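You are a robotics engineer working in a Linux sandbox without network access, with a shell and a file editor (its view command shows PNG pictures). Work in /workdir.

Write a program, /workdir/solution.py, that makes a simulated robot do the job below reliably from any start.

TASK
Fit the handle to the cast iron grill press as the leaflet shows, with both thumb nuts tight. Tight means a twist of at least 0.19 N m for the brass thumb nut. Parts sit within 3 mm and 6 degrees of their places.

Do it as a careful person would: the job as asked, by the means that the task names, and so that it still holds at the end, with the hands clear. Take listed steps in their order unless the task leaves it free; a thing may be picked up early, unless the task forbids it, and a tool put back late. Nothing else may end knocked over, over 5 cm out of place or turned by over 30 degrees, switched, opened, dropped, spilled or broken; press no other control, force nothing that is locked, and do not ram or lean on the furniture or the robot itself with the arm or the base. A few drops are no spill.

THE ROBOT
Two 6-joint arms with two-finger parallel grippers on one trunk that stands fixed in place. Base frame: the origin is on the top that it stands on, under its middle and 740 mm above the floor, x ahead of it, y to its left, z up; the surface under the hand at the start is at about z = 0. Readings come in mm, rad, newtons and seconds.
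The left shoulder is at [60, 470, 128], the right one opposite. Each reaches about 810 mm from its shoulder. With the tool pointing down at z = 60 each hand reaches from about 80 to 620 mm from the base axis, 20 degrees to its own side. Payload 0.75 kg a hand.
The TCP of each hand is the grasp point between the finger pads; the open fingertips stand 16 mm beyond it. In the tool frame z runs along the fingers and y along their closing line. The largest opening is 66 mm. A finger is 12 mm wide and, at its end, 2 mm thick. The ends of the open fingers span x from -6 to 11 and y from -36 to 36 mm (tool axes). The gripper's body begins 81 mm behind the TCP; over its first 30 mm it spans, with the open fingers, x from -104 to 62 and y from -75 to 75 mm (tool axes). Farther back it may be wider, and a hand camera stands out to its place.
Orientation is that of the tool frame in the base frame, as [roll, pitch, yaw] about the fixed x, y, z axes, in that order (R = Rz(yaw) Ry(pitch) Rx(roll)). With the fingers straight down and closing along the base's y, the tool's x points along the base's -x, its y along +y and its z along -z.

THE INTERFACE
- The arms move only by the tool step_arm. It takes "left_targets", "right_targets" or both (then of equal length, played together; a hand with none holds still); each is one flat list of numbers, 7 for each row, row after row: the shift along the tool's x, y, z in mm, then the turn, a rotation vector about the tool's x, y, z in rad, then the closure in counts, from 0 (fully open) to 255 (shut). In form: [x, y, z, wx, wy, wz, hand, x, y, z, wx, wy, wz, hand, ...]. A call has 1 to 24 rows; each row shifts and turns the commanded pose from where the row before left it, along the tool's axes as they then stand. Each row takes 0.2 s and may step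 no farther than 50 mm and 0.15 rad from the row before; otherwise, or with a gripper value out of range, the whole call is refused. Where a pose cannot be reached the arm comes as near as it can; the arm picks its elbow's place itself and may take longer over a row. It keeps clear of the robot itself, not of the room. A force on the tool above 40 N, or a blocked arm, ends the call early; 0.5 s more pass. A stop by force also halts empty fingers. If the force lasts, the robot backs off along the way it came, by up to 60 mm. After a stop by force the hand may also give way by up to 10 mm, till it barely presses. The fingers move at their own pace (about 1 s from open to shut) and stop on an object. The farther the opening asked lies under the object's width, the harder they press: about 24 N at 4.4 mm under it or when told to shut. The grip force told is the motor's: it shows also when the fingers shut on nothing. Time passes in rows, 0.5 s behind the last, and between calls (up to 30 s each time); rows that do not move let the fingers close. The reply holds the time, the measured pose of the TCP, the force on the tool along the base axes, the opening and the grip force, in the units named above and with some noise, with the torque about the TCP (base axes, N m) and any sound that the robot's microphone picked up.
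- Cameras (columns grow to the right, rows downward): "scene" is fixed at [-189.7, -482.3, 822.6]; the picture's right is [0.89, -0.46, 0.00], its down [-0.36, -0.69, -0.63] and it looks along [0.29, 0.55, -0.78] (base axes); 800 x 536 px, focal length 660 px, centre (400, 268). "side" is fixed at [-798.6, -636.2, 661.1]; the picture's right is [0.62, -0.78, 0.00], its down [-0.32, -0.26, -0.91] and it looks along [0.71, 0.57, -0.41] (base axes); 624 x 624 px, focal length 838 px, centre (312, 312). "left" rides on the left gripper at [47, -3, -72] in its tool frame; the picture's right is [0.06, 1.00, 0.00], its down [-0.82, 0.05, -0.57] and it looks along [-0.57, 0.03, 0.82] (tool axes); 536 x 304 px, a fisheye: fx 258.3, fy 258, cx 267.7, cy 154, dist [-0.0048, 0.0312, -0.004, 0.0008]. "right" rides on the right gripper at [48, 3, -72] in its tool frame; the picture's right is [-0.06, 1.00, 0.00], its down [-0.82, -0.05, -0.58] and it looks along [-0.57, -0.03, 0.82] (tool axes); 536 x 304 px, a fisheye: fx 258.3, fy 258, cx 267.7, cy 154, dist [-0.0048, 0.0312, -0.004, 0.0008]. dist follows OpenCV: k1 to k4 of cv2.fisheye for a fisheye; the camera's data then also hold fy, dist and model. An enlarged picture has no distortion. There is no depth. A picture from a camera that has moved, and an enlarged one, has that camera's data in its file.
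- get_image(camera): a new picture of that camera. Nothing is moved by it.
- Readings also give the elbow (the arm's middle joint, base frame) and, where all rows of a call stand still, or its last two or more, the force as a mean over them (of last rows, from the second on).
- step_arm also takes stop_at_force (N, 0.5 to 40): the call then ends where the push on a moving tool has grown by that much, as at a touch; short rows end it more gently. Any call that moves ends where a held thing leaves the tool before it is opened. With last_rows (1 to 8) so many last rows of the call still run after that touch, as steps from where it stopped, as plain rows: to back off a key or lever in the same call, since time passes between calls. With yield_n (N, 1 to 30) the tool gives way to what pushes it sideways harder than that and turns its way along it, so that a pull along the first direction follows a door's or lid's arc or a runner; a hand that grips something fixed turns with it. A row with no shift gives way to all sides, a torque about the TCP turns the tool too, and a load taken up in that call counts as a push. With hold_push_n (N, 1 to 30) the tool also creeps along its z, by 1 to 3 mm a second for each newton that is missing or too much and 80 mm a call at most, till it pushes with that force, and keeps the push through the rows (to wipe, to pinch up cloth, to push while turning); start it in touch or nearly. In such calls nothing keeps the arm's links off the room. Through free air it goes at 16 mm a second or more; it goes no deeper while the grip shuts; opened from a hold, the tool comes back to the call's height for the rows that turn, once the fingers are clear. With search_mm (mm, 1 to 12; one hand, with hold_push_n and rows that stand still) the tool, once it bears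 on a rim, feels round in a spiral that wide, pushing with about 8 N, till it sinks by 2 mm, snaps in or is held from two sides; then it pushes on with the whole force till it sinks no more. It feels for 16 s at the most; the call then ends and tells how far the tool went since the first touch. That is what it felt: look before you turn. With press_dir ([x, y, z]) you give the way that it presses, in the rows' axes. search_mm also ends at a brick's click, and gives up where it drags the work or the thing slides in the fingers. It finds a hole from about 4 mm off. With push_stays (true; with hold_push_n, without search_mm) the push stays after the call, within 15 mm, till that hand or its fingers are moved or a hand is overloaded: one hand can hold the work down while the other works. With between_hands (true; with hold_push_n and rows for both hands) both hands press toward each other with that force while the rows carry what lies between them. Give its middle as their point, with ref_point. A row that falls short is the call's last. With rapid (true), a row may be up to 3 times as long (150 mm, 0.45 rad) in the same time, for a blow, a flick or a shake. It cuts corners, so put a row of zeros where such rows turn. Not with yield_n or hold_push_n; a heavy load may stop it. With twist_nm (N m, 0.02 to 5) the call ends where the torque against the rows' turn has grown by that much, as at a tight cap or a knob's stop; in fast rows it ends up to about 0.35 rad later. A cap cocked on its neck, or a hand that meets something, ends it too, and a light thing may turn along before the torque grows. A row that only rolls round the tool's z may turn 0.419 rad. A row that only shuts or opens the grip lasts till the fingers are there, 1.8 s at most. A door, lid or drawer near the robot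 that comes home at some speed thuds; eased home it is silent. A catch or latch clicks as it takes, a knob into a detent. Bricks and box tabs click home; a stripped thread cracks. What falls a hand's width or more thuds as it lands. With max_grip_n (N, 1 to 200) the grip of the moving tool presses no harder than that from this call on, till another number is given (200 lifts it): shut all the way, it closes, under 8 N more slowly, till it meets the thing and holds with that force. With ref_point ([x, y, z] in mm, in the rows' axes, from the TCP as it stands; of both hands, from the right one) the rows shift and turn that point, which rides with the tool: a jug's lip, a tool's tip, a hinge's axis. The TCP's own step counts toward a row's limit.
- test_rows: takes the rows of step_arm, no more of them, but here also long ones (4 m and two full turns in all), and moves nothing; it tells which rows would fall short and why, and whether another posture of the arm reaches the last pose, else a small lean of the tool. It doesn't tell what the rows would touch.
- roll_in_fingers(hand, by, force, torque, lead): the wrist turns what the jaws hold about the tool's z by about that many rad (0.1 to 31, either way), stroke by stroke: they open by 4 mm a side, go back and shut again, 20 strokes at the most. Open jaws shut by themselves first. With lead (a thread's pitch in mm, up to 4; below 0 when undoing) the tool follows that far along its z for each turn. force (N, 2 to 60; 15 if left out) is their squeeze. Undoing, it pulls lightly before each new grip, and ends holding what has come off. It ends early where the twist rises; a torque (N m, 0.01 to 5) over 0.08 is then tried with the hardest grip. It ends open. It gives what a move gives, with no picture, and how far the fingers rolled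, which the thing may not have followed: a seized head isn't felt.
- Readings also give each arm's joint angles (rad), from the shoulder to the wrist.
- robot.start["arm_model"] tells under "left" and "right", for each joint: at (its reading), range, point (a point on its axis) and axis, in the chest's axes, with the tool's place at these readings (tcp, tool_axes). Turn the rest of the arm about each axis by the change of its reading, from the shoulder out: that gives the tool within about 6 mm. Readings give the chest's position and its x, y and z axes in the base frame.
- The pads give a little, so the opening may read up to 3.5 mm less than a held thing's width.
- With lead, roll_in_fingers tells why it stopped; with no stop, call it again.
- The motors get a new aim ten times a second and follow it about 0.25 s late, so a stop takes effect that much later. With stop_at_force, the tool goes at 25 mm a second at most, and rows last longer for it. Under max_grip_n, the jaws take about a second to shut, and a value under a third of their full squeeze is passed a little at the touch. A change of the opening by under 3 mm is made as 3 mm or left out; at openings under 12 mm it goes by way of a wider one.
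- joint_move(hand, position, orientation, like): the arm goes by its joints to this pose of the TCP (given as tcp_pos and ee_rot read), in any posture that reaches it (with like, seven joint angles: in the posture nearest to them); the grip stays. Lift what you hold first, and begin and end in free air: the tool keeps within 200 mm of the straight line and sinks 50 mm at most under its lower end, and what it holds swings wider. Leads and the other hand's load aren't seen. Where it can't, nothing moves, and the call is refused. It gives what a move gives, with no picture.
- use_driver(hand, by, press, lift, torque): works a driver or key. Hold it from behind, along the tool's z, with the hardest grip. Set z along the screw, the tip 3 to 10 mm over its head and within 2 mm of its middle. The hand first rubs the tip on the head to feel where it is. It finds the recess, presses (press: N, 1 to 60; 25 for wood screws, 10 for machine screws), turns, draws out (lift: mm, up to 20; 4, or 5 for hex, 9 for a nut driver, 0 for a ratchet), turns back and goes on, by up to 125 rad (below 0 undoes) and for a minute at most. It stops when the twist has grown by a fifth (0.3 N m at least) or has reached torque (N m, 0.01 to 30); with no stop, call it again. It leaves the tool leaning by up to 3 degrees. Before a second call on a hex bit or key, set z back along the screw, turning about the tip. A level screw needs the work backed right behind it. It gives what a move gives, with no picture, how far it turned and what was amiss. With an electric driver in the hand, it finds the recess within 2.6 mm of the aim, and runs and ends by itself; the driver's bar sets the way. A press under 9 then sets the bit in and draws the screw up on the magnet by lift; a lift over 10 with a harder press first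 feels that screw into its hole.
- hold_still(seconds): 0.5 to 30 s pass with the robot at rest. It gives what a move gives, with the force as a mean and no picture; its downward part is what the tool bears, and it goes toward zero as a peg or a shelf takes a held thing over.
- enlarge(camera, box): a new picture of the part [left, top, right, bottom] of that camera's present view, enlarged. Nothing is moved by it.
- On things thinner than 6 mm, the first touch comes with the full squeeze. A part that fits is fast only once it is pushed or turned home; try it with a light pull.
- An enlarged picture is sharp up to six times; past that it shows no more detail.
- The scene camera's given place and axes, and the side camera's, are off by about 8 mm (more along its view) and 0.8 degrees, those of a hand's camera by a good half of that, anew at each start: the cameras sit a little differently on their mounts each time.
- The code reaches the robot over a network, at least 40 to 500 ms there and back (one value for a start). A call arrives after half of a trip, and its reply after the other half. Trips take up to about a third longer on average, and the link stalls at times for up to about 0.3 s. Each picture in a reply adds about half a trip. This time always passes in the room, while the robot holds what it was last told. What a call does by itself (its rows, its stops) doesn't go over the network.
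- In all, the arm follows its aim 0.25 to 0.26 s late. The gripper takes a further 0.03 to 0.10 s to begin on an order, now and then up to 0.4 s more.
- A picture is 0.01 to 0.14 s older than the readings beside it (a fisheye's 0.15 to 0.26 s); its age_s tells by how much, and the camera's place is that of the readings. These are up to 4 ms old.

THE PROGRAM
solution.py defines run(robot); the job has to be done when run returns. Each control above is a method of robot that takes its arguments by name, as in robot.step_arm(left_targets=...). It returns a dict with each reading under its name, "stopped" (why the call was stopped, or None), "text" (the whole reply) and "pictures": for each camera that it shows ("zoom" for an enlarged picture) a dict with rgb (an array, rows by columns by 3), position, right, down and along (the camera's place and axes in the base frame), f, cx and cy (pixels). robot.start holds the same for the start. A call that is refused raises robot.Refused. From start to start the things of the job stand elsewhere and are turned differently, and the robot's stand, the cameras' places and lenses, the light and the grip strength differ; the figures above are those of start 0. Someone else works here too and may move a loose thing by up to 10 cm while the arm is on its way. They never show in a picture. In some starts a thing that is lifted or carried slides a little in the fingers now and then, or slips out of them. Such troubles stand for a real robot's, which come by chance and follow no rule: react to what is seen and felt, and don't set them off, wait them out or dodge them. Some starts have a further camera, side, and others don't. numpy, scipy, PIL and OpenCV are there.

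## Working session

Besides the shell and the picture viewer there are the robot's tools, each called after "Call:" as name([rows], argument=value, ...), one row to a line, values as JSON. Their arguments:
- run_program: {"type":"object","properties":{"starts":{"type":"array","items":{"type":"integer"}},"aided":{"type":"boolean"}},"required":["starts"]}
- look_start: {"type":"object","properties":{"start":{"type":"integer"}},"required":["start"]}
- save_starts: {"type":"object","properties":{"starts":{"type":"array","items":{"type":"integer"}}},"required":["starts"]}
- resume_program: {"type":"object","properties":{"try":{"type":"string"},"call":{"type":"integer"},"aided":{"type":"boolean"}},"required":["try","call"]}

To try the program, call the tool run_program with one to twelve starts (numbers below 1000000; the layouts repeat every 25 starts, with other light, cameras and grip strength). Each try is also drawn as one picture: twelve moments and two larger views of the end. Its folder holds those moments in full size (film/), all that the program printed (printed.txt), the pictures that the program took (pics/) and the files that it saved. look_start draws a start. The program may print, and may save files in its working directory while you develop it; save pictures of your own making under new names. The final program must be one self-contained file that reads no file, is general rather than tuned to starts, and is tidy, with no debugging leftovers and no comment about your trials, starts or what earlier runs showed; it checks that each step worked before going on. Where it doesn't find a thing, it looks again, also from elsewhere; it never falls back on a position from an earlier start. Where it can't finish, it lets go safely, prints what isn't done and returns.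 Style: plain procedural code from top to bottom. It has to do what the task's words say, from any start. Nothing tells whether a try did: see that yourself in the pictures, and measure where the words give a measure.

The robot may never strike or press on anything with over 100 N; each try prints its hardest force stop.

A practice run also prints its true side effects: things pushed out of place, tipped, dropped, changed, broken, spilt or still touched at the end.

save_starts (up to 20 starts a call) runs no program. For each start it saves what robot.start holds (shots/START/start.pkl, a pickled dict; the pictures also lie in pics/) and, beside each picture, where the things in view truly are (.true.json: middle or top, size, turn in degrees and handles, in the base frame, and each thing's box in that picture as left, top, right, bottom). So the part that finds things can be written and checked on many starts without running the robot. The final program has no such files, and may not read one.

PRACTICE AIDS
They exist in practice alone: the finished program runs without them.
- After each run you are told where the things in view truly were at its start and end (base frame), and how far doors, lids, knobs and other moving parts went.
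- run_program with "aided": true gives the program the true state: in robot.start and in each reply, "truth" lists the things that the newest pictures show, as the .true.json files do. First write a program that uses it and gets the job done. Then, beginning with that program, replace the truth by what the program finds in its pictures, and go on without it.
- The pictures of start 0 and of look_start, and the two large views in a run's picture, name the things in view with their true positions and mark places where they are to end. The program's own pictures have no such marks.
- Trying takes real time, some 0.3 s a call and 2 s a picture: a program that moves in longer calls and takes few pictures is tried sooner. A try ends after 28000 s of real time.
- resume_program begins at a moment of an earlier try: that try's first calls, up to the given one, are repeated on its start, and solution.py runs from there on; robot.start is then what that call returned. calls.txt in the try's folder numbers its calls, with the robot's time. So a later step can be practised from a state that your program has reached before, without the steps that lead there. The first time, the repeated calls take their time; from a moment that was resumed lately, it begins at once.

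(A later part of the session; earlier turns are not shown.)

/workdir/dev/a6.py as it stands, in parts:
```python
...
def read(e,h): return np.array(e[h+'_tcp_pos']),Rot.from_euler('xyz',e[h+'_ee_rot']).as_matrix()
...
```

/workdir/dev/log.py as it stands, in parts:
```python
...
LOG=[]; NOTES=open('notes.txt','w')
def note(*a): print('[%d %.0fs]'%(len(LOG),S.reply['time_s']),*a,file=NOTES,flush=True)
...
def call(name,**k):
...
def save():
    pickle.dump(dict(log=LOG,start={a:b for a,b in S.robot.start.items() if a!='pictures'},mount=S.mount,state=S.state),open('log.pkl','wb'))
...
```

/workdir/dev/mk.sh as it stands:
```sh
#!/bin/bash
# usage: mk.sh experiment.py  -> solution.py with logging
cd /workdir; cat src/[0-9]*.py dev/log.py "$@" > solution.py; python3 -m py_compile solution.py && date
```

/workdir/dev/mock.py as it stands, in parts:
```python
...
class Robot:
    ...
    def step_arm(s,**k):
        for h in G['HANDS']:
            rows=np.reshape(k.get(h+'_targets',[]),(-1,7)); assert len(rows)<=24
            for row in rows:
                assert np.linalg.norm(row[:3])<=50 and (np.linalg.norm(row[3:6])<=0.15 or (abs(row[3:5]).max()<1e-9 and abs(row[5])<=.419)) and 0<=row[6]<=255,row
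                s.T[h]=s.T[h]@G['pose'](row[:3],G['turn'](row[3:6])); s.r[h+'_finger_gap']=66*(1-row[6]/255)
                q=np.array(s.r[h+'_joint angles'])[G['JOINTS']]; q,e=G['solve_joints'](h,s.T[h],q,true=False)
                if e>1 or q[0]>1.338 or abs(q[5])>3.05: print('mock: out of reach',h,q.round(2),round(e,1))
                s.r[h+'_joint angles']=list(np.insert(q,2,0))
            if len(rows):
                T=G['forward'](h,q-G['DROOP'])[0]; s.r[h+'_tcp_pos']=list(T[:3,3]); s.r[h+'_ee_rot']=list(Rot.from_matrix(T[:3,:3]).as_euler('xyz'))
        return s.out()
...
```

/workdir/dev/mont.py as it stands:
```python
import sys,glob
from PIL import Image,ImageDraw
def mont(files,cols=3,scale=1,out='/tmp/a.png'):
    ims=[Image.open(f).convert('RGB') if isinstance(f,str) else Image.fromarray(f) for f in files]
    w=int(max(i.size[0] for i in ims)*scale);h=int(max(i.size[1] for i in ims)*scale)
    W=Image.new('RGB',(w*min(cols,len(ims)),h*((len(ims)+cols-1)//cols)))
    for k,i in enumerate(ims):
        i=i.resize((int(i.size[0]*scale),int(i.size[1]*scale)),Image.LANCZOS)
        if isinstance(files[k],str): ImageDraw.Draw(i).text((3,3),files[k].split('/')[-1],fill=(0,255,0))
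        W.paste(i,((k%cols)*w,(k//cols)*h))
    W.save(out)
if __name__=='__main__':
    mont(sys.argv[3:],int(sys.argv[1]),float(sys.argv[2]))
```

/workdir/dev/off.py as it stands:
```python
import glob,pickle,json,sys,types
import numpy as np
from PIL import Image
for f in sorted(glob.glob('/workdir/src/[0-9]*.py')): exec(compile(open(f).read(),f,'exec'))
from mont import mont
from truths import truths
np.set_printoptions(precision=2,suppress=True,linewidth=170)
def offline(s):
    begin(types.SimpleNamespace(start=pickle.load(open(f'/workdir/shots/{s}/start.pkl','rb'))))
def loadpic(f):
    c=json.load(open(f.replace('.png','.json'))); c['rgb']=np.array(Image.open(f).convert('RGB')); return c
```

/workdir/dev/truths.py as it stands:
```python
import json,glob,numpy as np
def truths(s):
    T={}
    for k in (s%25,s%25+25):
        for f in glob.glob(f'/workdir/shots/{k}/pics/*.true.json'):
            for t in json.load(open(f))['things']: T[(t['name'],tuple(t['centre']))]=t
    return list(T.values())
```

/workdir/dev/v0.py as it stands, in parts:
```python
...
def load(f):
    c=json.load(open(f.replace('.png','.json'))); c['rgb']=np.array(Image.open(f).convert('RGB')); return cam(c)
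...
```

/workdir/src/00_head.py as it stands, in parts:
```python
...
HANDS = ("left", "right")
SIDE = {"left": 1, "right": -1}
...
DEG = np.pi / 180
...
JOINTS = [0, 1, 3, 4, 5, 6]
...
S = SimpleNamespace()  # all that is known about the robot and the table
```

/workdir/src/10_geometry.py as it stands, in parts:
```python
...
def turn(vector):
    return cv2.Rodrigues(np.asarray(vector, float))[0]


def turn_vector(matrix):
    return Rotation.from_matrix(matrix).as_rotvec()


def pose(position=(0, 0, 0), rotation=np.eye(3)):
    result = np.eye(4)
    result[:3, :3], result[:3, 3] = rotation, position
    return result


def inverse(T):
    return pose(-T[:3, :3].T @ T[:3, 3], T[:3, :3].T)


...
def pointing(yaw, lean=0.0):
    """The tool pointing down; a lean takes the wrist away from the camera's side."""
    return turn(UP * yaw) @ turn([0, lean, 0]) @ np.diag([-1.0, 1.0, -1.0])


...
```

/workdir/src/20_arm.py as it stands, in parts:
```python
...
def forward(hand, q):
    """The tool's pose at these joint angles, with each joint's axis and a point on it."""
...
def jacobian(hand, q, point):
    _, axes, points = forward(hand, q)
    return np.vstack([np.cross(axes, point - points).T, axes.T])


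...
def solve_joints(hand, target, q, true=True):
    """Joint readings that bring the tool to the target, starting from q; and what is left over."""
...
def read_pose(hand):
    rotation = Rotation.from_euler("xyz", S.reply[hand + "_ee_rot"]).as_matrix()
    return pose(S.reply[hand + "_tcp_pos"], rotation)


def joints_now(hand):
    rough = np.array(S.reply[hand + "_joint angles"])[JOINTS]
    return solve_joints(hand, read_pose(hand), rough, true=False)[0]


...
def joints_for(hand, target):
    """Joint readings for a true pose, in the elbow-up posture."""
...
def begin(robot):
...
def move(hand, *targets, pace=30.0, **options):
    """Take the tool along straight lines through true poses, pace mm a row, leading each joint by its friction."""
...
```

View /tmp/a.png

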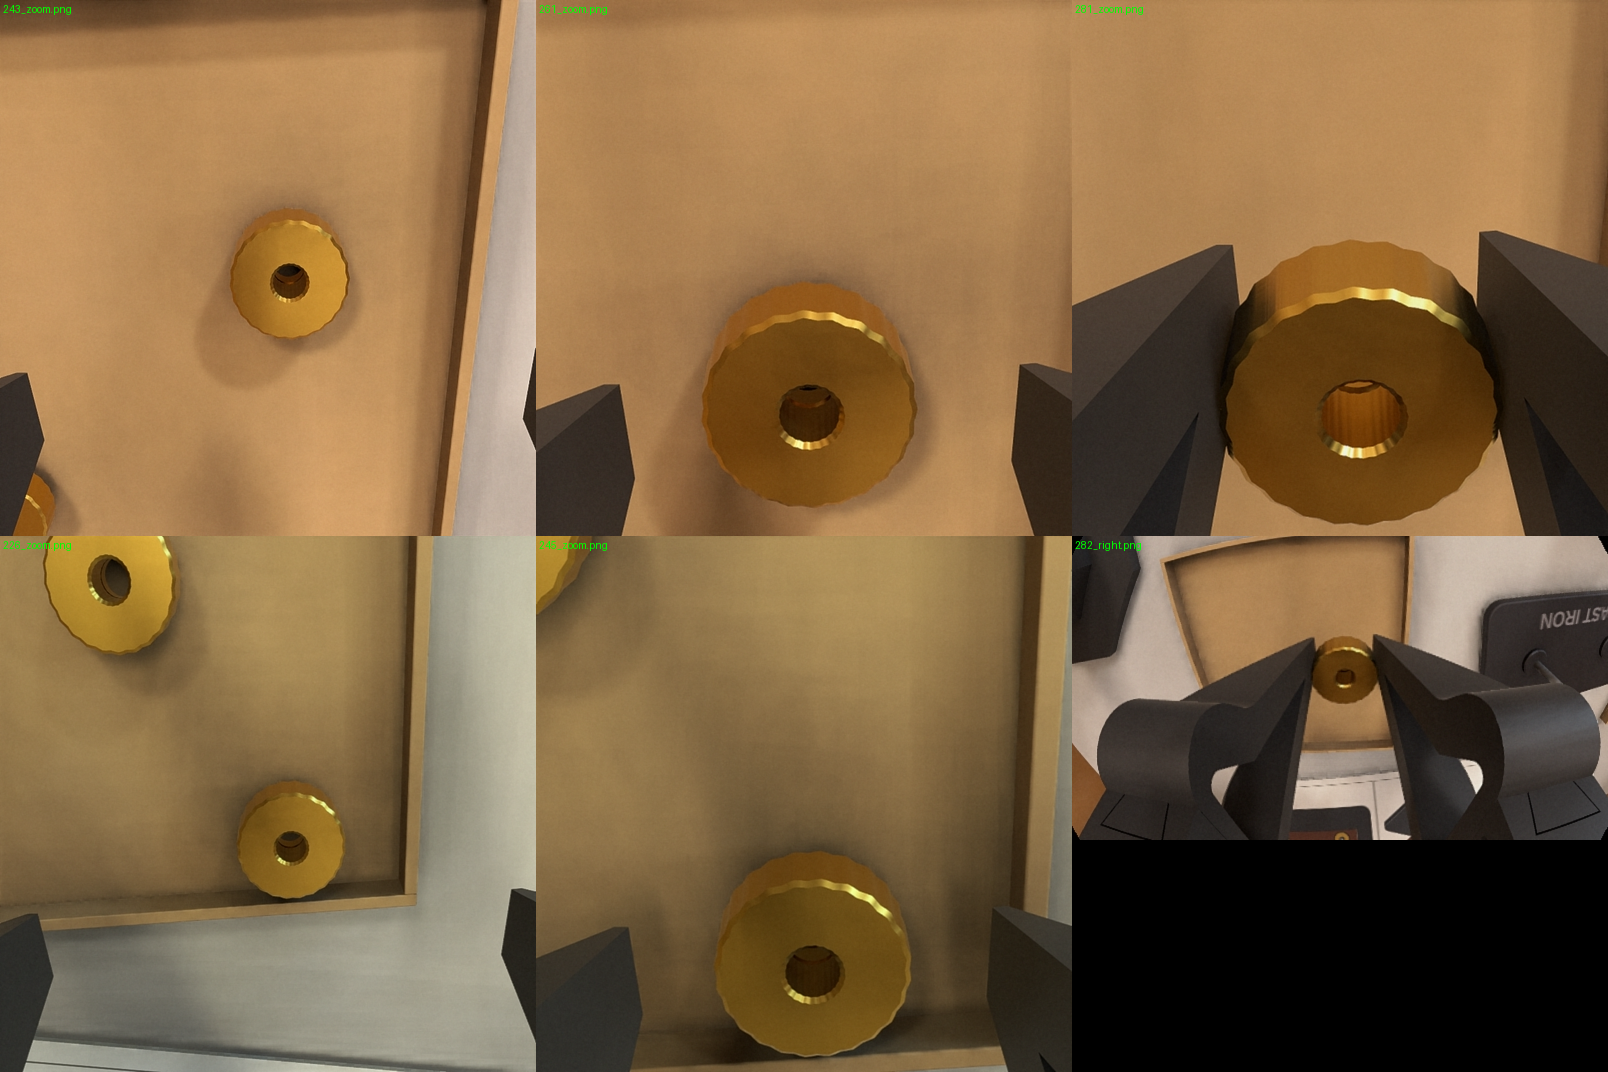

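```bash
cd /workdir && cat > dev/b1.py <<'E'
from off import *
L=pickle.load(open('/workdir/runs/011_start17/log.pkl','rb')); offline(17)
h='left'; qp=None
for e in L['log'][30:92]:
    if e['name']!='step_arm' or h+'_targets' not in e['args']: continue
    S.reply=e['r']; q=joints_now(h); qc=solve_joints(h,e['cmd'][h],q,true=False)[0]
    rows=np.reshape(e['args'][h+'_targets'],(-1,7))
    T=e['cmd'][h]
    if len(rows)>1:
        T2=T@inverse(pose(rows[-1,:3],turn(rows[-1,3:6]))); q2=solve_joints(h,T2,q,true=False)[0]
    else: q2=qc
    J=jacobian(h,q,read_pose(h)[:3,3]); tau=J.T@np.r_[np.array(e['r'][h+'_force'])/1000,e['r'][h+'_torque']]
    if qp is not None: print(e['n'],len(rows),'%.1f'%(e['r']['time_s']),'dq',(q-qp)/DEG,'push-q',(q2-q)/DEG,'cmd-q',(qc-q)/DEG,'tau',tau)
    qp=q
E
python3 dev/b1.py | cut -c1-230
```

```text
36 1 88.5 dq [-0.03 -0.06  0.01  0.12  0.15 -0.04] push-q [ 0.09 -0.03 -0.47 -0.84  0.41  0.44] cmd-q [ 0.09 -0.03 -0.47 -0.84  0.41  0.44] tau [ 0.2   0.22  0.4   0.33 -0.07  0.08]
37 13 92.1 dq [ 60.4   25.94 -22.74  -4.34 -18.16  61.38] push-q [-0.06  0.89 -0.9   0.24 -0.21 -0.05] cmd-q [-0.36  0.19 -0.25  0.64  0.14 -0.5 ] tau [0.02 0.24 0.33 0.02 0.04 0.06]
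39 1 94.4 dq [-0.17  0.08 -0.12  0.14  0.34 -0.23] push-q [-0.19  0.11 -0.14  0.5  -0.19 -0.28] cmd-q [-0.19  0.11 -0.14  0.5  -0.19 -0.28] tau [0.3  0.26 0.63 0.13 0.27 0.02]
40 4 96.2 dq [-0.25  3.97  4.27  0.04 -7.98 -0.03] push-q [-0.24  0.4   0.65  0.86 -0.52 -0.71] cmd-q [ 0.06 -0.31 -0.    0.46 -0.17 -0.26] tau [-0.46  0.68  1.21 -0.19  0.48 -0.05]
41 3 97.7 dq [ 0.03  0.05 -0.    0.06 -0.67 -0.35] push-q [-0.03 -0.6   0.3   0.9  -0.3  -0.46] cmd-q [-0.03 -0.6   0.3   0.5   0.05 -0.01] tau [ 0.05 -0.   -1.82 -0.04 -1.13 -0.04]
42 3 99.5 dq [-0.01 -0.03  0.04 -0.   -0.01  0.17] push-q [ 0.01 -0.52  0.26  1.18  0.49 -0.17] cmd-q [ 0.01 -0.52  0.26  0.47  0.05 -0.17] tau [-0.35  0.21 -1.45 -0.2  -1.1  -0.05]
43 3 101.0 dq [ 0.02 -0.07  0.12  0.05 -0.16 -0.  ] push-q [-0.02 -0.48  0.18  1.24  0.68 -0.63] cmd-q [-0.02 -0.48  0.18  0.44  0.15 -0.18] tau [ 0.12  0.09 -2.06 -0.05 -1.34 -0.09]
44 3 102.6 dq [-0.02 -0.04  0.05  0.18 -0.26  0.  ] push-q [ 0.02 -0.51  0.25  1.02  0.16 -0.72] cmd-q [ 0.02 -0.51  0.25  0.22  0.16 -0.15] tau [ 0.03  0.2  -1.03  0.02 -0.68 -0.02]
45 3 104.2 dq [ 0.02  0.01 -0.04 -0.31  0.23  0.17] push-q [-0.02 -0.56  0.34  1.38  0.6  -1.02] cmd-q [-0.02 -0.56  0.34  0.58 -0.08 -0.37] tau [ 0.21 -0.16 -1.26  0.04 -0.72 -0.05]
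46 3 105.8 dq [ 0.   -0.12  0.12  0.29  0.15 -0.37] push-q [-0.   -0.43  0.18  1.05  0.52 -0.83] cmd-q [-0.   -0.43  0.18  0.25 -0.17  0.05] tau [ 0.05  0.19 -1.08 -0.   -0.75 -0.03]
47 3 107.3 dq [ 0.02  0.02  0.08 -0.08 -0.72  0.4 ] push-q [-0.02 -0.57  0.22  1.11  0.25 -0.4 ] cmd-q [-0.02 -0.57  0.22  0.31  0.39 -0.4 ] tau [-0.06 -0.07 -1.92 -0.09 -1.28 -0.06]
48 3 108.9 dq [-0.02 -0.06  0.08 -0.16  0.34 -0.16] push-q [ 0.02 -0.49  0.22  1.26  0.6  -1.02] cmd-q [ 0.02 -0.5   0.22  0.46 -0.1  -0.17] tau [-0.3  -0.28 -1.92 -0.2  -1.09 -0.06]
49 3 110.5 dq [ 0.01 -0.04 -0.    0.06 -0.38 -0.25] push-q [-0.01 -0.51  0.3   1.22  0.03 -0.83] cmd-q [-0.01 -0.51  0.3   0.42  0.17  0.07] tau [-0.29 -0.01 -2.24 -0.17 -1.44 -0.05]
50 3 112.0 dq [ 0.03 -0.02  0.13  0.11  0.26  0.32] push-q [-0.03 -0.53  0.17  1.11  0.63 -0.32] cmd-q [-0.03 -0.53  0.18  0.31 -0.07 -0.32] tau [ 0.09 -0.07 -1.27  0.01 -0.74 -0.02]
51 3 113.6 dq [ 0.04 -0.05  0.03 -0.1  -0.22 -0.25] push-q [-0.04 -0.5   0.27  1.13 -0.19 -0.78] cmd-q [-0.04 -0.5   0.27  0.33 -0.05  0.08] tau [ 0.18 -0.28 -1.7   0.04 -0.96 -0.03]
52 3 115.2 dq [ 0.   -0.03  0.05 -0.2  -0.24  0.62] push-q [-0.   -0.52  0.25  1.24  0.14 -0.29] cmd-q [-0.   -0.52  0.25  0.44  0.14 -0.47] tau [-0.48  0.04 -1.19 -0.24 -0.83  0.  ]
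53 3 116.8 dq [ 0.01 -0.06  0.1  -0.14 -0.03 -0.09] push-q [-0.01 -0.49  0.2   1.39  0.8  -1.28] cmd-q [-0.01 -0.49  0.2   0.59  0.1  -0.39] tau [-0.11 -0.19 -1.83 -0.08 -1.04 -0.05]
54 3 118.4 dq [-0.01  0.03  0.3   0.22 -0.51 -0.23] push-q [ 0.01 -0.58  0.    1.14  0.41 -1.04] cmd-q [ 0.01 -0.58  0.    0.34  0.41 -0.14] tau [ 0.02  0.14 -1.99 -0.08 -1.36 -0.07]
56 6 121.2 dq [ 0.08  2.51  1.6  -0.   -2.79 -0.15] push-q [-0.33  0.71 -0.11  0.9   0.15 -0.55] cmd-q [-0.14  0.01 -0.76  0.5   0.5  -0.1 ] tau [ 0.13  0.8   1.55  0.07  0.6  -0.06]
57 3 122.8 dq [ 0.1  -0.01  0.41 -0.68 -1.76  1.54] push-q [-0.1  -0.54 -0.11  1.21  0.29 -0.84] cmd-q [-0.1  -0.54 -0.11  0.81  0.64 -1.29] tau [-0.01 -0.13 -2.2   0.03 -1.39  0.07]
58 3 124.4 dq [-0.02  0.01 -0.88  0.32  1.92 -1.44] push-q [ 0.02  0.67 -0.92  1.22  1.   -0.7 ] cmd-q [ 0.02 -0.03 -0.27  0.42  0.3   0.19] tau [-0.42 -0.01 -0.1  -0.16 -0.01 -0.02]
59 3 125.9 dq [ 0.03  0.14 -0.02 -0.15 -0.3   0.8 ] push-q [-0.03  0.53  0.32  1.27 -0.38 -0.3 ] cmd-q [-0.03 -0.48  0.32  0.47 -0.24 -0.48] tau [-0.14  0.1  -0.05 -0.02 -0.12  0.02]
60 3 127.5 dq [-0.04 -0.06  0.06  0.19 -0.09 -0.55] push-q [ 0.04 -0.49  0.24  1.04 -0.23 -0.8 ] cmd-q [ 0.04 -0.49  0.24  0.24 -0.09  0.1 ] tau [ 0.26  0.44 -0.63  0.04 -0.66 -0.07]
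61 3 129.1 dq [ 0.01 -0.04  0.04  0.04 -0.27  0.39] push-q [-0.01 -0.51  0.26  1.07  0.17 -0.39] cmd-q [-0.01 -0.51  0.27  0.27  0.17 -0.39] tau [-0.39 -0.18 -1.91 -0.08 -1.16  0.07]
62 3 130.6 dq [-0.   -0.02  0.27 -0.28 -0.15  0.05] push-q [ 0.   -0.53  0.03  1.33  0.82 -1.25] cmd-q [ 0.   -0.53  0.03  0.53  0.21 -0.41] tau [-0.05  0.22 -1.57 -0.02 -1.05 -0.01]
63 3 132.2 dq [ 0.07  0.02 -0.02  0.08 -0.16 -0.26] push-q [-0.07 -0.57  0.32  1.24 -0.25 -1.03] cmd-q [-0.07 -0.57  0.33  0.44 -0.11 -0.13] tau [-0.14 -0.19 -1.65 -0.11 -1.04 -0.06]
64 3 133.7 dq [-0.06 -0.03  0.14  0.35 -0.37 -0.37] push-q [-0.56 -0.52  0.16  1.44  0.27 -1.23] cmd-q [-0.26 -0.52  0.16  0.64  0.27 -0.33] tau [ 0.12 -0.17 -1.95  0.01 -1.14 -0.05]
65 3 135.3 dq [-0.   -0.05  0.06 -0.63  0.36  0.59] push-q [ 0.   -0.5   0.24  0.63  0.42 -0.11] cmd-q [ 0.   -0.5   0.24  0.63 -0.27 -0.29] tau [-0.14 -0.07 -1.11 -0.09 -0.65 -0.04]
66 3 136.9 dq [ 0.05 -0.06  0.31  0.11 -0.65 -0.28] push-q [-0.05 -0.49 -0.01  1.37  0.13 -0.94] cmd-q [-0.05 -0.49 -0.01  0.57  0.27 -0.04] tau [ 0.05  0.   -1.73 -0.02 -1.14 -0.03]
67 3 138.5 dq [ 0.03  0.34 -1.19  0.18  1.98  0.34] push-q [-0.03  0.81 -0.92  1.15  0.72 -0.34] cmd-q [-0.03 -0.24  0.07  0.35  0.02 -0.34] tau [-0.18 -0.07 -1.7  -0.04 -0.99  0.02]
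68 3 140.0 dq [-0.49  0.1   0.16  0.6  -0.6  -0.93] push-q [-0.3   0.76  0.14  1.16  0.1  -0.9 ] cmd-q [ 0.15 -0.48  0.15  0.36  0.24 -0.  ] tau [ 0.3   0.12 -1.37  0.12 -0.94 -0.02]
69 3 141.6 dq [ 0.02 -0.05  0.02  0.31  0.17 -0.61] push-q [-0.02 -0.5   0.28  1.21  0.54 -0.66] cmd-q [-0.03 -0.5   0.28  0.41 -0.16  0.23] tau [ 0.25  0.38 -0.88  0.11 -0.69 -0.03]
70 3 143.2 dq [ 0.   -0.05  0.05  0.01 -0.04  0.57] push-q [-0.   -0.5   0.25  1.12 -0.06 -0.07] cmd-q [-0.   -0.5   0.25  0.32 -0.06 -0.25] tau [ 0.06  0.3  -0.79  0.06 -0.7  -0.01]
71 3 145.1 dq [ 0.02  0.01  0.02 -0.33  0.05  0.1 ] push-q [-0.02 -0.51  0.23  0.66 -0.11 -0.35] cmd-q [-0.02 -0.51  0.23  0.66 -0.11 -0.35] tau [-0.47 -0.74 -1.37 -0.22 -0.62 -0.01]
72 8 147.7 dq [ 0.45 -5.87 -4.61 -0.02 10.65  0.16] push-q [-0.04 -0.35 -1.43  0.78  0.64 -0.3 ] cmd-q [-0.34  0.35 -0.78  0.38  0.29 -0.19] tau [ 0.27  0.85  1.02  0.02  0.31 -0.08]
75 10 152.1 dq [ -0.31   5.77   4.67  -0.16 -10.22   0.15] push-q [-0.33  0.56  0.42  0.95 -0.35 -0.8 ] cmd-q [-0.03 -0.14 -0.23  0.55  0.   -0.35] tau [ 0.06  0.43  0.39  0.03  0.02 -0.04]
76 2 153.6 dq [ 0.01 -0.03 -0.01  0.    0.03  0.01] push-q [-0.05 -0.12 -0.22  0.54 -0.03 -0.36] cmd-q [-0.05 -0.12 -0.22  0.54 -0.03 -0.36] tau [-0.3   0.81  0.06 -0.13 -0.34  0.05]
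77 8 156.2 dq [ 0.1  -5.42 -5.13 -0.02 10.27  0.12] push-q [-0.29 -0.68 -0.97  0.96  0.56 -0.92] cmd-q [-0.15  0.02 -0.32  0.56  0.21 -0.47] tau [-0.2   0.01  0.26 -0.11  0.19 -0.07]
78 1 158.0 dq [ 0.04 -0.03  0.07 -0.01 -0.34  0.04] push-q [-0.19  0.05 -0.38  0.56  0.55 -0.51] cmd-q [-0.19  0.05 -0.38  0.56  0.55 -0.51] tau [ 0.25  0.23 -0.5  -0.03 -0.43 -0.07]
79 5 160.0 dq [ -9.09   4.71  -6.53  18.22  12.21 -14.42] push-q [-0.38  0.9  -1.08  0.68  0.6  -0.48] cmd-q [-0.08  0.2  -0.43  0.28  0.25 -0.03] tau [ 0.53  0.7   2.3  -0.04  1.16 -0.  ]
81 1 162.3 dq [-0.06  0.03 -0.07 -0.13  0.12 -0.02] push-q [-0.01  0.18 -0.36  0.41  0.13 -0.01] cmd-q [-0.01  0.18 -0.36  0.41  0.13 -0.01] tau [ 0.12  0.8   1.64 -0.2   0.78 -0.06]
82 4 164.0 dq [ 0.08  3.78  3.78  0.6  -7.32 -2.31] push-q [-0.14  0.64  0.58  0.82 -0.13 -0.61] cmd-q [-0.09 -0.06 -0.07  0.42  0.22 -0.16] tau [-0.    0.61  1.47 -0.22  0.65 -0.06]
83 3 165.6 dq [-0.01 -0.01 -0.04  0.07 -0.88 -0.08] push-q [0.01 0.38 0.34 0.62 0.18 0.08] cmd-q [ 0.01 -0.32  0.34  0.22  0.54  0.08] tau [-0.29 -0.32 -1.65  0.16 -1.    0.04]
84 3 167.1 dq [-0.    0.09  0.33  0.15  0.12  0.01] push-q [ 0.    0.45 -0.03  0.63  1.18 -0.01] cmd-q [ 0.   -0.39 -0.03  0.1   0.48 -0.01] tau [-0.41 -0.22 -1.88  0.07 -1.11 -0.04]
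86 7 170.2 dq [ 0.07  2.15  1.89  0.34 -3.28 -1.21] push-q [-0.4   0.81  0.11  0.74  0.04 -0.73] cmd-q [-0.15  0.11 -0.54  0.34  0.39 -0.28] tau [ 0.11  0.34  1.15 -0.07  0.63 -0.01]
87 3 171.8 dq [-0.01  0.03  0.16 -0.19 -1.39 -0.32] push-q [ 0.01 -0.58  0.14  0.77  0.18 -0.25] cmd-q [ 0.01 -0.58  0.14  0.37  0.53  0.2 ] tau [-0.29 -0.06 -1.69  0.13 -1.12  0.  ]
88 3 173.3 dq [-0.   -0.02  0.1   0.07  0.03  0.17] push-q [ 0.   -0.53  0.2   1.02  0.93 -0.17] cmd-q [ 0.   -0.53  0.2   0.4   0.23 -0.17] tau [-0.4   0.26 -0.9  -0.06 -0.69 -0.02]
89 3 174.8 dq [ 0.    0.22 -0.68 -0.16  1.66  0.09] push-q [-0.    0.53 -0.78  1.16  0.75 -0.09] cmd-q [-0.   -0.17 -0.13  0.36  0.05 -0.09] tau [ 0.07  0.69  1.16 -0.18  0.5  -0.07]
90 3 176.4 dq [-0.01  0.02 -0.04  0.47 -0.79 -0.03] push-q [ 0.01 -0.57  0.34  0.72  0.12  0.03] cmd-q [ 0.01 -0.57  0.34 -0.08  0.26  0.03] tau [-0.35 -0.28 -1.75  0.14 -1.    0.01]
91 3 178.0 dq [ 0.01 -0.03  0.26 -0.39  0.07  0.05] push-q [-0.01 -0.52  0.04  0.39  0.97 -0.05] cmd-q [-0.01 -0.52  0.04  0.39  0.27 -0.05] tau [-0.16  0.36 -0.82  0.04 -0.69 -0.03]
92 3 179.6 dq [ 0.02 -0.05  0.15  0.29 -0.59 -0.24] push-q [-0.02 -0.5   0.15  0.86  0.27 -0.22] cmd-q [-0.02 -0.5   0.15  0.11  0.41  0.11] tau [-0.32 -0.02 -1.55  0.1  -1.1  -0.03]
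```

```bash
cd /workdir && cat > dev/e6.py <<'E'
def pin(h,q):
    T=forward(h,q)[0]
    call('joint_move',hand=h,position=[float(v) for v in T[:3,3]],orientation=[float(v) for v in Rotation.from_matrix(T[:3,:3]).as_euler('xyz')],like=[float(v) for v in np.insert(q,2,0)])
    S.command[h]=T
def both(cmds,tag):
    k={}
    for h in HANDS:
        rows,last=[],S.command[h]
        for q in cmds[h]:
            T=forward(h,q)[0]; d=inverse(last)@T; rows+=[*d[:3,3],*turn_vector(d[:3,:3]),0]; last=T
        S.command[h]=last; k[h+'_targets']=[float(v) for v in rows]
    call('step_arm',**k); LOG[-1]['tag']=tag; LOG[-1]['qc']={h:np.array(cmds[h]) for h in HANDS}
def run(robot):
    begin(robot); rng=np.random.default_rng(1)
    for h in HANDS: move(h,pose([260,SIDE[h]*420,250],pointing(0)))
    for y,z in((170,110),(110,160)):
        q0={h:joints_for(h,pose([190,SIDE[h]*y,z],pointing(0)))[0] for h in HANDS}
        for h in HANDS:
            pin(h,q0[h]); note('pin',h,(q0[h]-joints_now(h))/DEG)
            call('hold_still',seconds=2); note('still',h,(q0[h]-joints_now(h))/DEG)
        for k in range(3): both({h:[q0[h]] for h in HANDS},'still')
        for a in np.r_[np.arange(0,2.1,.25),np.arange(1.75,-2.1,-.25),np.arange(-1.75,2.1,.25)]:
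            both({h:[q0[h]+a*DEG*np.array([.5,1,-1,.5,1,1])] for h in HANDS},'ramp')
        band=np.array([.35,.9,.9,.3,.5,.55])*DEG
        for kind,(hi,lo,hold,n) in enumerate([(2,.5,2,11),(1.6,.4,1,22),(3,.5,1,22),(1.6,.6,3,7)]):
            for rep in range(5):
                d=rng.uniform(-2,2,6)*DEG*[.5,1,1,1,1,1]
                both({h:[q0[h]+d]*2 for h in HANDS},'upset')
                amp=np.repeat(np.linspace(hi,lo,n)*(-1)**np.arange(n)*rng.choice([-1,1]),hold)
                both({h:[q0[h]+a*band for a in amp]+[q0[h]] for h in HANDS},'dither%d'%kind)
        for rep in range(14):
            d=rng.uniform(-3,3,6)*DEG*[.5,1,1,1,1,1]
            both({h:[q0[h]+d]*1 for h in HANDS},'step')
            both({h:[q0[h]+d]*3 for h in HANDS},'wait')
        both({h:[q0[h]] for h in HANDS},'end')
    save()
E
dev/mk.sh dev/e6.py && timeout 200 python3 dev/mock.py 17 | tail -3
```

```text
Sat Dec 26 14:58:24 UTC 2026Traceback (most recent call last):
  File "/workdir/dev/mock.py", line 33, in <module>
    r=Robot(int(sys.argv[1])); G['run'](r); print('mock ran to its end after',r.n,'moves')
                               ~~~~~~~~^^^
  File "solution.py", line 457, in run
    both({h:[q0[h]+a*band for a in amp]+[q0[h]] for h in HANDS},'dither%d'%kind)
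    ~~~~^^^^^^^^^^^^^^^^^^^^^^^^^^^^^^^^^^^^^^^^^^^^^^^^^^^^^^^^^^^^^^^^^^^^^^^^
  File "solution.py", line 439, in both
    call('step_arm',**k); LOG[-1]['tag']=tag; LOG[-1]['qc']={h:np.array(cmds[h]) for h in HANDS}
    ~~~~^^^^^^^^^^^^^^^^
  File "solution.py", line 418, in call
    r=_call(name,**k)
  File "solution.py", line 202, in call
    reply = getattr(S.robot, name)(**arguments)
  File "/workdir/dev/mock.py", line 18, in step_arm
    assert np.linalg.norm(row[:3])<=50 and (np.linalg.norm(row[3:6])<=0.15 or (abs(row[3:5]).max()<1e-9 and abs(row[5])<=.419)) and 0<=row[6]<=255,row
           ^^^^^^^^^^^^^^^^^^^^^^^^^^^^^^^^^^^^^^^^^^^^^^^^^^^^^^^^^^^^^^^^^^^^^^^^^^^^^^^^^^^^^^^^^^^^^^^^^^^^^^^^^^^^^^^^^^^^^^^^^^^^^^^^^^^^^^^
AssertionError: [22.91 22.43 34.09 -0.13  0.08 -0.02  0.  ]
```

```bash
cd /workdir && sed -i 's/band=np.array(\[.35,.9,.9,.3,.5,.55\])/band=np.array([.35,.9,-.9,.3,.5,.55])/; s/(3,.5,1,22)/(2.4,.5,1,22)/' dev/e6.py && dev/mk.sh dev/e6.py && timeout 200 python3 dev/mock.py 17 | tail -3
```

```text
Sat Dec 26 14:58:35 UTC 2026
mock ran to its end after 236 moves
```

Call:
run_program(starts=[16,17,0])

```text
start 16: the program ran to its end; ended at 491 s after 236 calls; force stops 0; side effects: none; picture: runs/012_start16/film.png
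truly, at the start (base frame, mm): grill press plate middle [177.0, -34.0, 44.0], turned -80.0 degrees; wooden press handle middle [222.0, 192.0, 15.0], turned -87.0 degrees; steel standoff middle [115.0, 154.0, 22.0], turned -106.0 degrees; steel standoff middle [178.0, 210.0, 22.0], turned 13.0 degrees; brass thumb nut middle [152.0, -230.0, 12.0], turned -112.0 degrees; brass thumb nut middle [208.0, -304.0, 12.0], turned -49.0 degrees; grill press leaflet middle [408.0, -131.0, 133.0], turned -85.0 degrees; press nut tray middle [185.0, -265.0, 7.0], turned -90.0 degrees; press handle tray middle [187.0, 190.0, 7.0], turned -87.0 degrees
truly, at the end (base frame, mm): grill press plate middle [177.0, -34.0, 44.0], turned -80.0 degrees; wooden press handle middle [222.0, 192.0, 15.0], turned -87.0 degrees; steel standoff middle [115.0, 154.0, 22.0], turned -106.0 degrees; steel standoff middle [178.0, 210.0, 22.0], turned 13.0 degrees; brass thumb nut middle [152.0, -230.0, 12.0], turned -112.0 degrees; brass thumb nut middle [208.0, -304.0, 12.0], turned -49.0 degrees; press handle tray middle [187.0, 190.0, 7.0], turned -87.0 degrees; press nut tray middle [185.0, -265.0, 7.0], turned -90.0 degrees; grill press leaflet middle [408.0, -131.0, 133.0], turned -85.0 degrees

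start 17: the program ran to its end; ended at 485 s after 236 calls; force stops 0; side effects: none; picture: runs/012_start17/film.png
truly, at the start (base frame, mm): grill press plate middle [263.0, -32.0, 44.0], turned 91.0 degrees; wooden press handle middle [302.0, 168.0, 15.0], turned -92.0 degrees; steel standoff middle [185.0, 103.0, 22.0], turned -46.0 degrees; steel standoff middle [206.0, 229.0, 22.0], turned 56.0 degrees; brass thumb nut middle [302.0, -219.0, 12.0], turned -136.0 degrees; brass thumb nut middle [250.0, -249.0, 12.0], turned -100.0 degrees; grill press leaflet middle [479.0, -163.0, 133.0], turned -100.0 degrees; press handle tray middle [238.0, 186.0, 7.0], turned -90.0 degrees; press nut tray middle [235.0, -265.0, 7.0], turned -90.0 degrees
truly, at the end (base frame, mm): grill press plate middle [263.0, -32.0, 44.0], turned 91.0 degrees; wooden press handle middle [302.0, 168.0, 15.0], turned -92.0 degrees; steel standoff middle [185.0, 103.0, 22.0], turned -46.0 degrees; steel standoff middle [206.0, 229.0, 22.0], turned 56.0 degrees; brass thumb nut middle [302.0, -219.0, 12.0], turned -136.0 degrees; brass thumb nut middle [250.0, -249.0, 12.0], turned -100.0 degrees; press handle tray middle [238.0, 186.0, 7.0], turned -90.0 degrees; press nut tray middle [235.0, -265.0, 7.0], turned -90.0 degrees; grill press leaflet middle [479.0, -163.0, 133.0], turned -100.0 degrees

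start 0: the program ran to its end; ended at 486 s after 236 calls; force stops 0; side effects: none; picture: runs/012_start0/film.png
truly, at the start (base frame, mm): grill press plate middle [167.0, -26.0, 44.0], turned -88.0 degrees; wooden press handle middle [160.0, 204.0, 15.0], turned -93.0 degrees; steel standoff middle [86.0, 273.0, 22.0], turned 25.0 degrees; steel standoff middle [88.0, 170.0, 22.0], turned -93.0 degrees; brass thumb nut middle [131.0, -287.0, 12.0], turned 113.0 degrees; brass thumb nut middle [81.0, -244.0, 12.0], turned -180.0 degrees; grill press leaflet middle [378.0, -78.0, 133.0], turned -100.0 degrees; press nut tray middle [135.0, -265.0, 7.0], turned -90.0 degrees; press handle tray middle [125.0, 206.0, 7.0], turned -93.0 degrees
truly, at the end (base frame, mm): grill press plate middle [167.0, -26.0, 44.0], turned -88.0 degrees; wooden press handle middle [160.0, 204.0, 15.0], turned -93.0 degrees; steel standoff middle [86.0, 273.0, 22.0], turned 25.0 degrees; steel standoff middle [88.0, 170.0, 22.0], turned -93.0 degrees; brass thumb nut middle [131.0, -287.0, 12.0], turned 113.0 degrees; brass thumb nut middle [81.0, -244.0, 12.0], turned -180.0 degrees; press handle tray middle [125.0, 206.0, 7.0], turned -93.0 degrees; grill press leaflet middle [378.0, -78.0, 133.0], turned -100.0 degrees; press nut tray middle [135.0, -265.0, 7.0], turned -90.0 degrees
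```

```bash
cd /workdir; cat runs/012_start17/notes.txt | cut -c1-250; cat > dev/b2.py <<'E'
from off import *
import matplotlib; matplotlib.use('Agg')
import matplotlib.pyplot as plt
fig,ax=plt.subplots(6,6,figsize=(18,14))
for i,s in enumerate((0,16,17)):
  L=pickle.load(open(f'/workdir/runs/012_start{s}/log.pkl','rb')); offline(s)
  for ih,h in enumerate(HANDS):
    R={}
    for e in L['log']:
        if 'tag' not in e: continue
        S.reply=e['r']; q=joints_now(h); qr=np.array(e['r'][h+'_joint angles'])[JOINTS]
        R.setdefault(e['tag'],[]).append((e['qc'][h][-1]/DEG,q/DEG,qr/DEG))
    R={k:np.array(v) for k,v in R.items()}
    print(s,h,'q-qr std',(R['ramp'][:,1]-R['ramp'][:,2]).std(0),'still',R['still'][:3,1].std(0),R['still'][:3,2].std(0))
    for k in range(4):
        d=R['dither%d'%k]; d=(d[:,0]-d[:,1]).reshape(2,5,6); print('  dither',k,'mean',d.mean(1)[0],d.mean(1)[1],'std',np.sqrt(d.var(1,ddof=1).mean(0)))
    print('  wait-step',np.abs(R['wait'][:,1]-R['step'][:,1]).mean(0))
    for j in range(6):
        for p in (0,1):
            r=R['ramp'].reshape(2,-1,3,6)[p]; ax[2*i+ih,j].plot(r[:,0,j]-r[0,0,j],r[:,0,j]-r[:,1,j],'.-',color='br'[p],lw=.5)
            w=R['wait'].reshape(2,-1,3,6)[p]; ax[2*i+ih,j].plot(w[1:,1,j]-w[:-1,1,j],w[1:,0,j]-w[1:,1,j],'x',color='cm'[p])
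        ax[2*i+ih,j].grid()
plt.tight_layout(); plt.savefig('/tmp/a.png',dpi=85)
E
python3 dev/b2.py
```

```text
[3 9s] pin left [ 0.01 -0.08 -0.16  0.09  0.05  0.06]
[4 12s] still left [-0.   -0.13 -0.2   0.14  0.04  0.03]
[5 14s] pin right [ 0.32 -0.21 -0.04 -0.15 -0.16  0.29]
[6 17s] still right [ 0.3  -0.23 -0.19 -0.12 -0.04  0.26]
[120 248s] pin left [ 0.35 -0.36 -0.97 -0.03 -0.06  0.56]
[121 251s] still left [ 0.3  -0.45 -0.82 -0.04 -0.13  0.41]
[122 253s] pin right [ 0.34 -0.24 -1.24  0.07  0.13  0.24]
[123 256s] still right [ 0.35 -0.3  -1.05  0.03  0.1   0.26]Traceback (most recent call last):
  File "/workdir/dev/b2.py", line 2, in <module>
    import matplotlib; matplotlib.use('Agg')
    ^^^^^^^^^^^^^^^^^
ModuleNotFoundError: No module named 'matplotlib'
```

```bash
cd /workdir && cat > dev/plot.py <<'E'
from PIL import Image,ImageDraw
import numpy as np
class Fig:
    def __init__(s,r,c,w=260,h=190): s.im=Image.new('RGB',(c*w,r*h),'white'); s.d=ImageDraw.Draw(s.im); s.w,s.h=w,h; s.lim={}
    def axes(s,i,j,xl,yl,title='',gx=1,gy=.5):
        s.lim[i,j]=xl,yl
        for x in np.arange(np.ceil(xl[0]/gx)*gx,xl[1],gx): s.d.line([s.p(i,j,x,yl[0]),s.p(i,j,x,yl[1])],fill=(150,)*3 if abs(x)<1e-9 else (225,)*3)
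        for y in np.arange(np.ceil(yl[0]/gy)*gy,yl[1],gy): s.d.line([s.p(i,j,xl[0],y),s.p(i,j,xl[1],y)],fill=(150,)*3 if abs(y)<1e-9 else (225,)*3)
        s.d.text((j*s.w+6,i*s.h+4),title,fill='black')
    def p(s,i,j,x,y):
        xl,yl=s.lim[i,j]; return (j*s.w+4+(s.w-8)*np.clip((x-xl[0])/(xl[1]-xl[0]),0,1),i*s.h+4+(s.h-8)*np.clip((yl[1]-y)/(yl[1]-yl[0]),0,1))
    def plot(s,i,j,X,Y,c,line=True):
        P=[s.p(i,j,x,y) for x,y in zip(X,Y)]
        if line: s.d.line(P,fill=c)
        for x,y in P: s.d.ellipse([x-1.5,y-1.5,x+1.5,y+1.5],fill=c)
    def save(s,f='/tmp/a.png'): s.im.save(f)
E
python3 - <<'E'
s=open('/workdir/dev/b2.py').read()
s=s.replace("import matplotlib; matplotlib.use('Agg')\nimport matplotlib.pyplot as plt\nfig,ax=plt.subplots(6,6,figsize=(18,14))","from plot import Fig\nF=Fig(6,6)")
s=s[:s.index("    for j in range(6):")]+'''    for j in range(6):
        F.axes(2*i+ih,j,(-4,4),(-1.7,1.7),f'{s} {h} q{j+1}')
        for p in (0,1):
            r=R['ramp'].reshape(2,-1,3,6)[p]; F.plot(2*i+ih,j,r[:,0,j]-r[0,0,j],r[:,0,j]-r[:,1,j],('blue','red')[p])
            w=R['wait'].reshape(2,-1,3,6)[p]; F.plot(2*i+ih,j,w[1:,1,j]-w[:-1,1,j],w[1:,0,j]-w[1:,1,j],('green','magenta')[p],False)
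F.save()
'''
open('/workdir/dev/b2.py','w').write(s)
E
python3 dev/b2.py
```

```text
0 left q-qr std [0.04 0.05 0.05 0.05 0.06 0.06] still [0.01 0.   0.02 0.   0.02 0.01] [0.   0.05 0.   0.   0.   0.  ]
  dither 0 mean [-0.04 -0.66 -0.52 -0.03 -0.11 -0.06] [-0.11 -0.91 -0.45 -0.04  0.09 -0.12] std [0.1  0.1  0.14 0.1  0.19 0.08]
  dither 1 mean [-0.06 -0.68 -0.43  0.02 -0.18 -0.08] [-0.22 -0.95 -0.43  0.07 -0.02 -0.29] std [0.14 0.09 0.11 0.11 0.12 0.18]
  dither 2 mean [-0.23 -0.66 -0.37  0.12 -0.08 -0.28] [-0.4  -0.9  -0.48  0.08 -0.   -0.41] std [0.08 0.06 0.14 0.07 0.12 0.11]
  dither 3 mean [-0.18 -0.53 -0.52  0.13 -0.18 -0.34] [-0.55 -1.   -0.37  0.03  0.01 -0.52] std [0.09 0.12 0.16 0.07 0.17 0.2 ]
  wait-step [0.04 0.06 0.1  0.09 0.11 0.09]
0 right q-qr std [0.04 0.04 0.04 0.05 0.05 0.06] still [0.   0.01 0.03 0.   0.03 0.  ] [0.   0.   0.   0.   0.05 0.  ]
  dither 0 mean [-0.05 -0.54 -0.68  0.05  0.04 -0.04] [-0.02 -0.83 -0.59 -0.03  0.05 -0.03] std [0.14 0.11 0.19 0.06 0.17 0.2 ]
  dither 1 mean [-0.13 -0.59 -0.44  0.17 -0.12 -0.22] [-0.22 -0.98 -0.38  0.11 -0.07 -0.29] std [0.13 0.09 0.12 0.08 0.17 0.19]
  dither 2 mean [-0.12 -0.8  -0.25  0.2  -0.33 -0.25] [-0.37 -0.91 -0.36  0.26 -0.16 -0.43] std [0.05 0.1  0.14 0.03 0.1  0.08]
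  dither 3 mean [-0.17 -0.66 -0.33  0.24 -0.26 -0.19] [-0.43 -0.84 -0.39  0.25 -0.1  -0.47] std [0.1  0.19 0.18 0.11 0.18 0.25]
  wait-step [0.03 0.07 0.1  0.09 0.11 0.05]
16 left q-qr std [0.04 0.04 0.06 0.05 0.06 0.06] still [0.   0.01 0.02 0.   0.02 0.05] [0.   0.   0.05 0.03 0.   0.  ]
  dither 0 mean [ 0.05 -0.66 -0.57  0.04 -0.01  0.03] [-0.07 -0.91 -0.54 -0.   -0.04 -0.07] std [0.1  0.18 0.19 0.07 0.19 0.15]
  dither 1 mean [-0.04 -0.63 -0.54  0.07 -0.13 -0.05] [-0.15 -0.95 -0.44 -0.03 -0.08 -0.16] std [0.09 0.1  0.13 0.1  0.17 0.16]
  dither 2 mean [-0.13 -0.79 -0.3   0.15 -0.36 -0.13] [-0.35 -0.97 -0.44  0.09 -0.07 -0.38] std [0.04 0.1  0.12 0.11 0.13 0.08]
  dither 3 mean [-0.1  -0.68 -0.29  0.12 -0.46 -0.16] [-0.4  -0.99 -0.36  0.22 -0.06 -0.54] std [0.11 0.08 0.11 0.09 0.2  0.17]
  wait-step [0.05 0.06 0.12 0.09 0.11 0.07]
16 right q-qr std [0.04 0.04 0.05 0.05 0.05 0.06] still [0.01 0.01 0.04 0.   0.03 0.05] [0. 0. 0. 0. 0. 0.]
  dither 0 mean [-0.01 -0.67 -0.53  0.05 -0.01  0.06] [-0.06 -0.83 -0.57 -0.08 -0.03 -0.01] std [0.06 0.09 0.09 0.06 0.1  0.11]
  dither 1 mean [-0.15 -0.62 -0.48  0.09 -0.11 -0.28] [-0.22 -0.98 -0.36  0.03 -0.14 -0.31] std [0.12 0.12 0.13 0.06 0.21 0.15]
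  dither 2 mean [-0.15 -0.84 -0.21  0.2  -0.28 -0.17] [-0.41 -0.84 -0.57  0.18 -0.02 -0.49] std [0.08 0.09 0.12 0.09 0.11 0.14]
  dither 3 mean [-0.14 -0.85 -0.16  0.11 -0.27 -0.12] [-0.52 -0.95 -0.28  0.21 -0.12 -0.52] std [0.1  0.16 0.18 0.12 0.21 0.1 ]
  wait-step [0.05 0.07 0.1  0.09 0.09 0.08]
17 left q-qr std [0.04 0.04 0.05 0.04 0.06 0.06] still [0.01 0.04 0.04 0.03 0.06 0.02] [0. 0. 0. 0. 0. 0.]
  dither 0 mean [-0.03 -0.55 -0.65  0.09 -0.    0.08] [-0.07 -0.93 -0.38  0.07 -0.14 -0.13] std [0.09 0.17 0.25 0.09 0.16 0.11]
  dither 1 mean [-0.12 -0.62 -0.5   0.08 -0.1  -0.11] [-0.19 -0.92 -0.52  0.11  0.1  -0.15] std [0.08 0.11 0.12 0.11 0.15 0.15]
  dither 2 mean [-0.12 -0.74 -0.38  0.2  -0.24 -0.22] [-0.31 -0.96 -0.41  0.21 -0.01 -0.36] std [0.13 0.09 0.17 0.09 0.22 0.14]
  dither 3 mean [-0.11 -0.72 -0.28  0.22 -0.26 -0.16] [-0.31 -1.08 -0.35  0.19 -0.06 -0.26] std [0.16 0.11 0.16 0.11 0.15 0.16]
  wait-step [0.03 0.08 0.13 0.09 0.14 0.09]
17 right q-qr std [0.04 0.05 0.05 0.04 0.06 0.05] still [0.   0.   0.04 0.   0.03 0.  ] [0.05 0.   0.   0.   0.   0.  ]
  dither 0 mean [-0.11 -0.62 -0.53  0.02 -0.02 -0.02] [-0.14 -0.93 -0.53  0.02 -0.04 -0.1 ] std [0.09 0.23 0.28 0.08 0.14 0.15]
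  dither 1 mean [-0.02 -0.58 -0.5   0.07 -0.22 -0.09] [-0.18 -0.92 -0.5   0.05 -0.13 -0.28] std [0.09 0.09 0.1  0.11 0.16 0.18]
  dither 2 mean [-0.1  -0.79 -0.36 -0.01 -0.19  0.01] [-0.41 -0.88 -0.41  0.12 -0.1  -0.43] std [0.11 0.09 0.15 0.1  0.16 0.15]
  dither 3 mean [-0.05 -0.63 -0.48  0.14 -0.1  -0.  ] [-0.43 -1.04 -0.33  0.12 -0.14 -0.51] std [0.14 0.11 0.19 0.14 0.19 0.26]
  wait-step [0.04 0.06 0.13 0.09 0.09 0.08]
```

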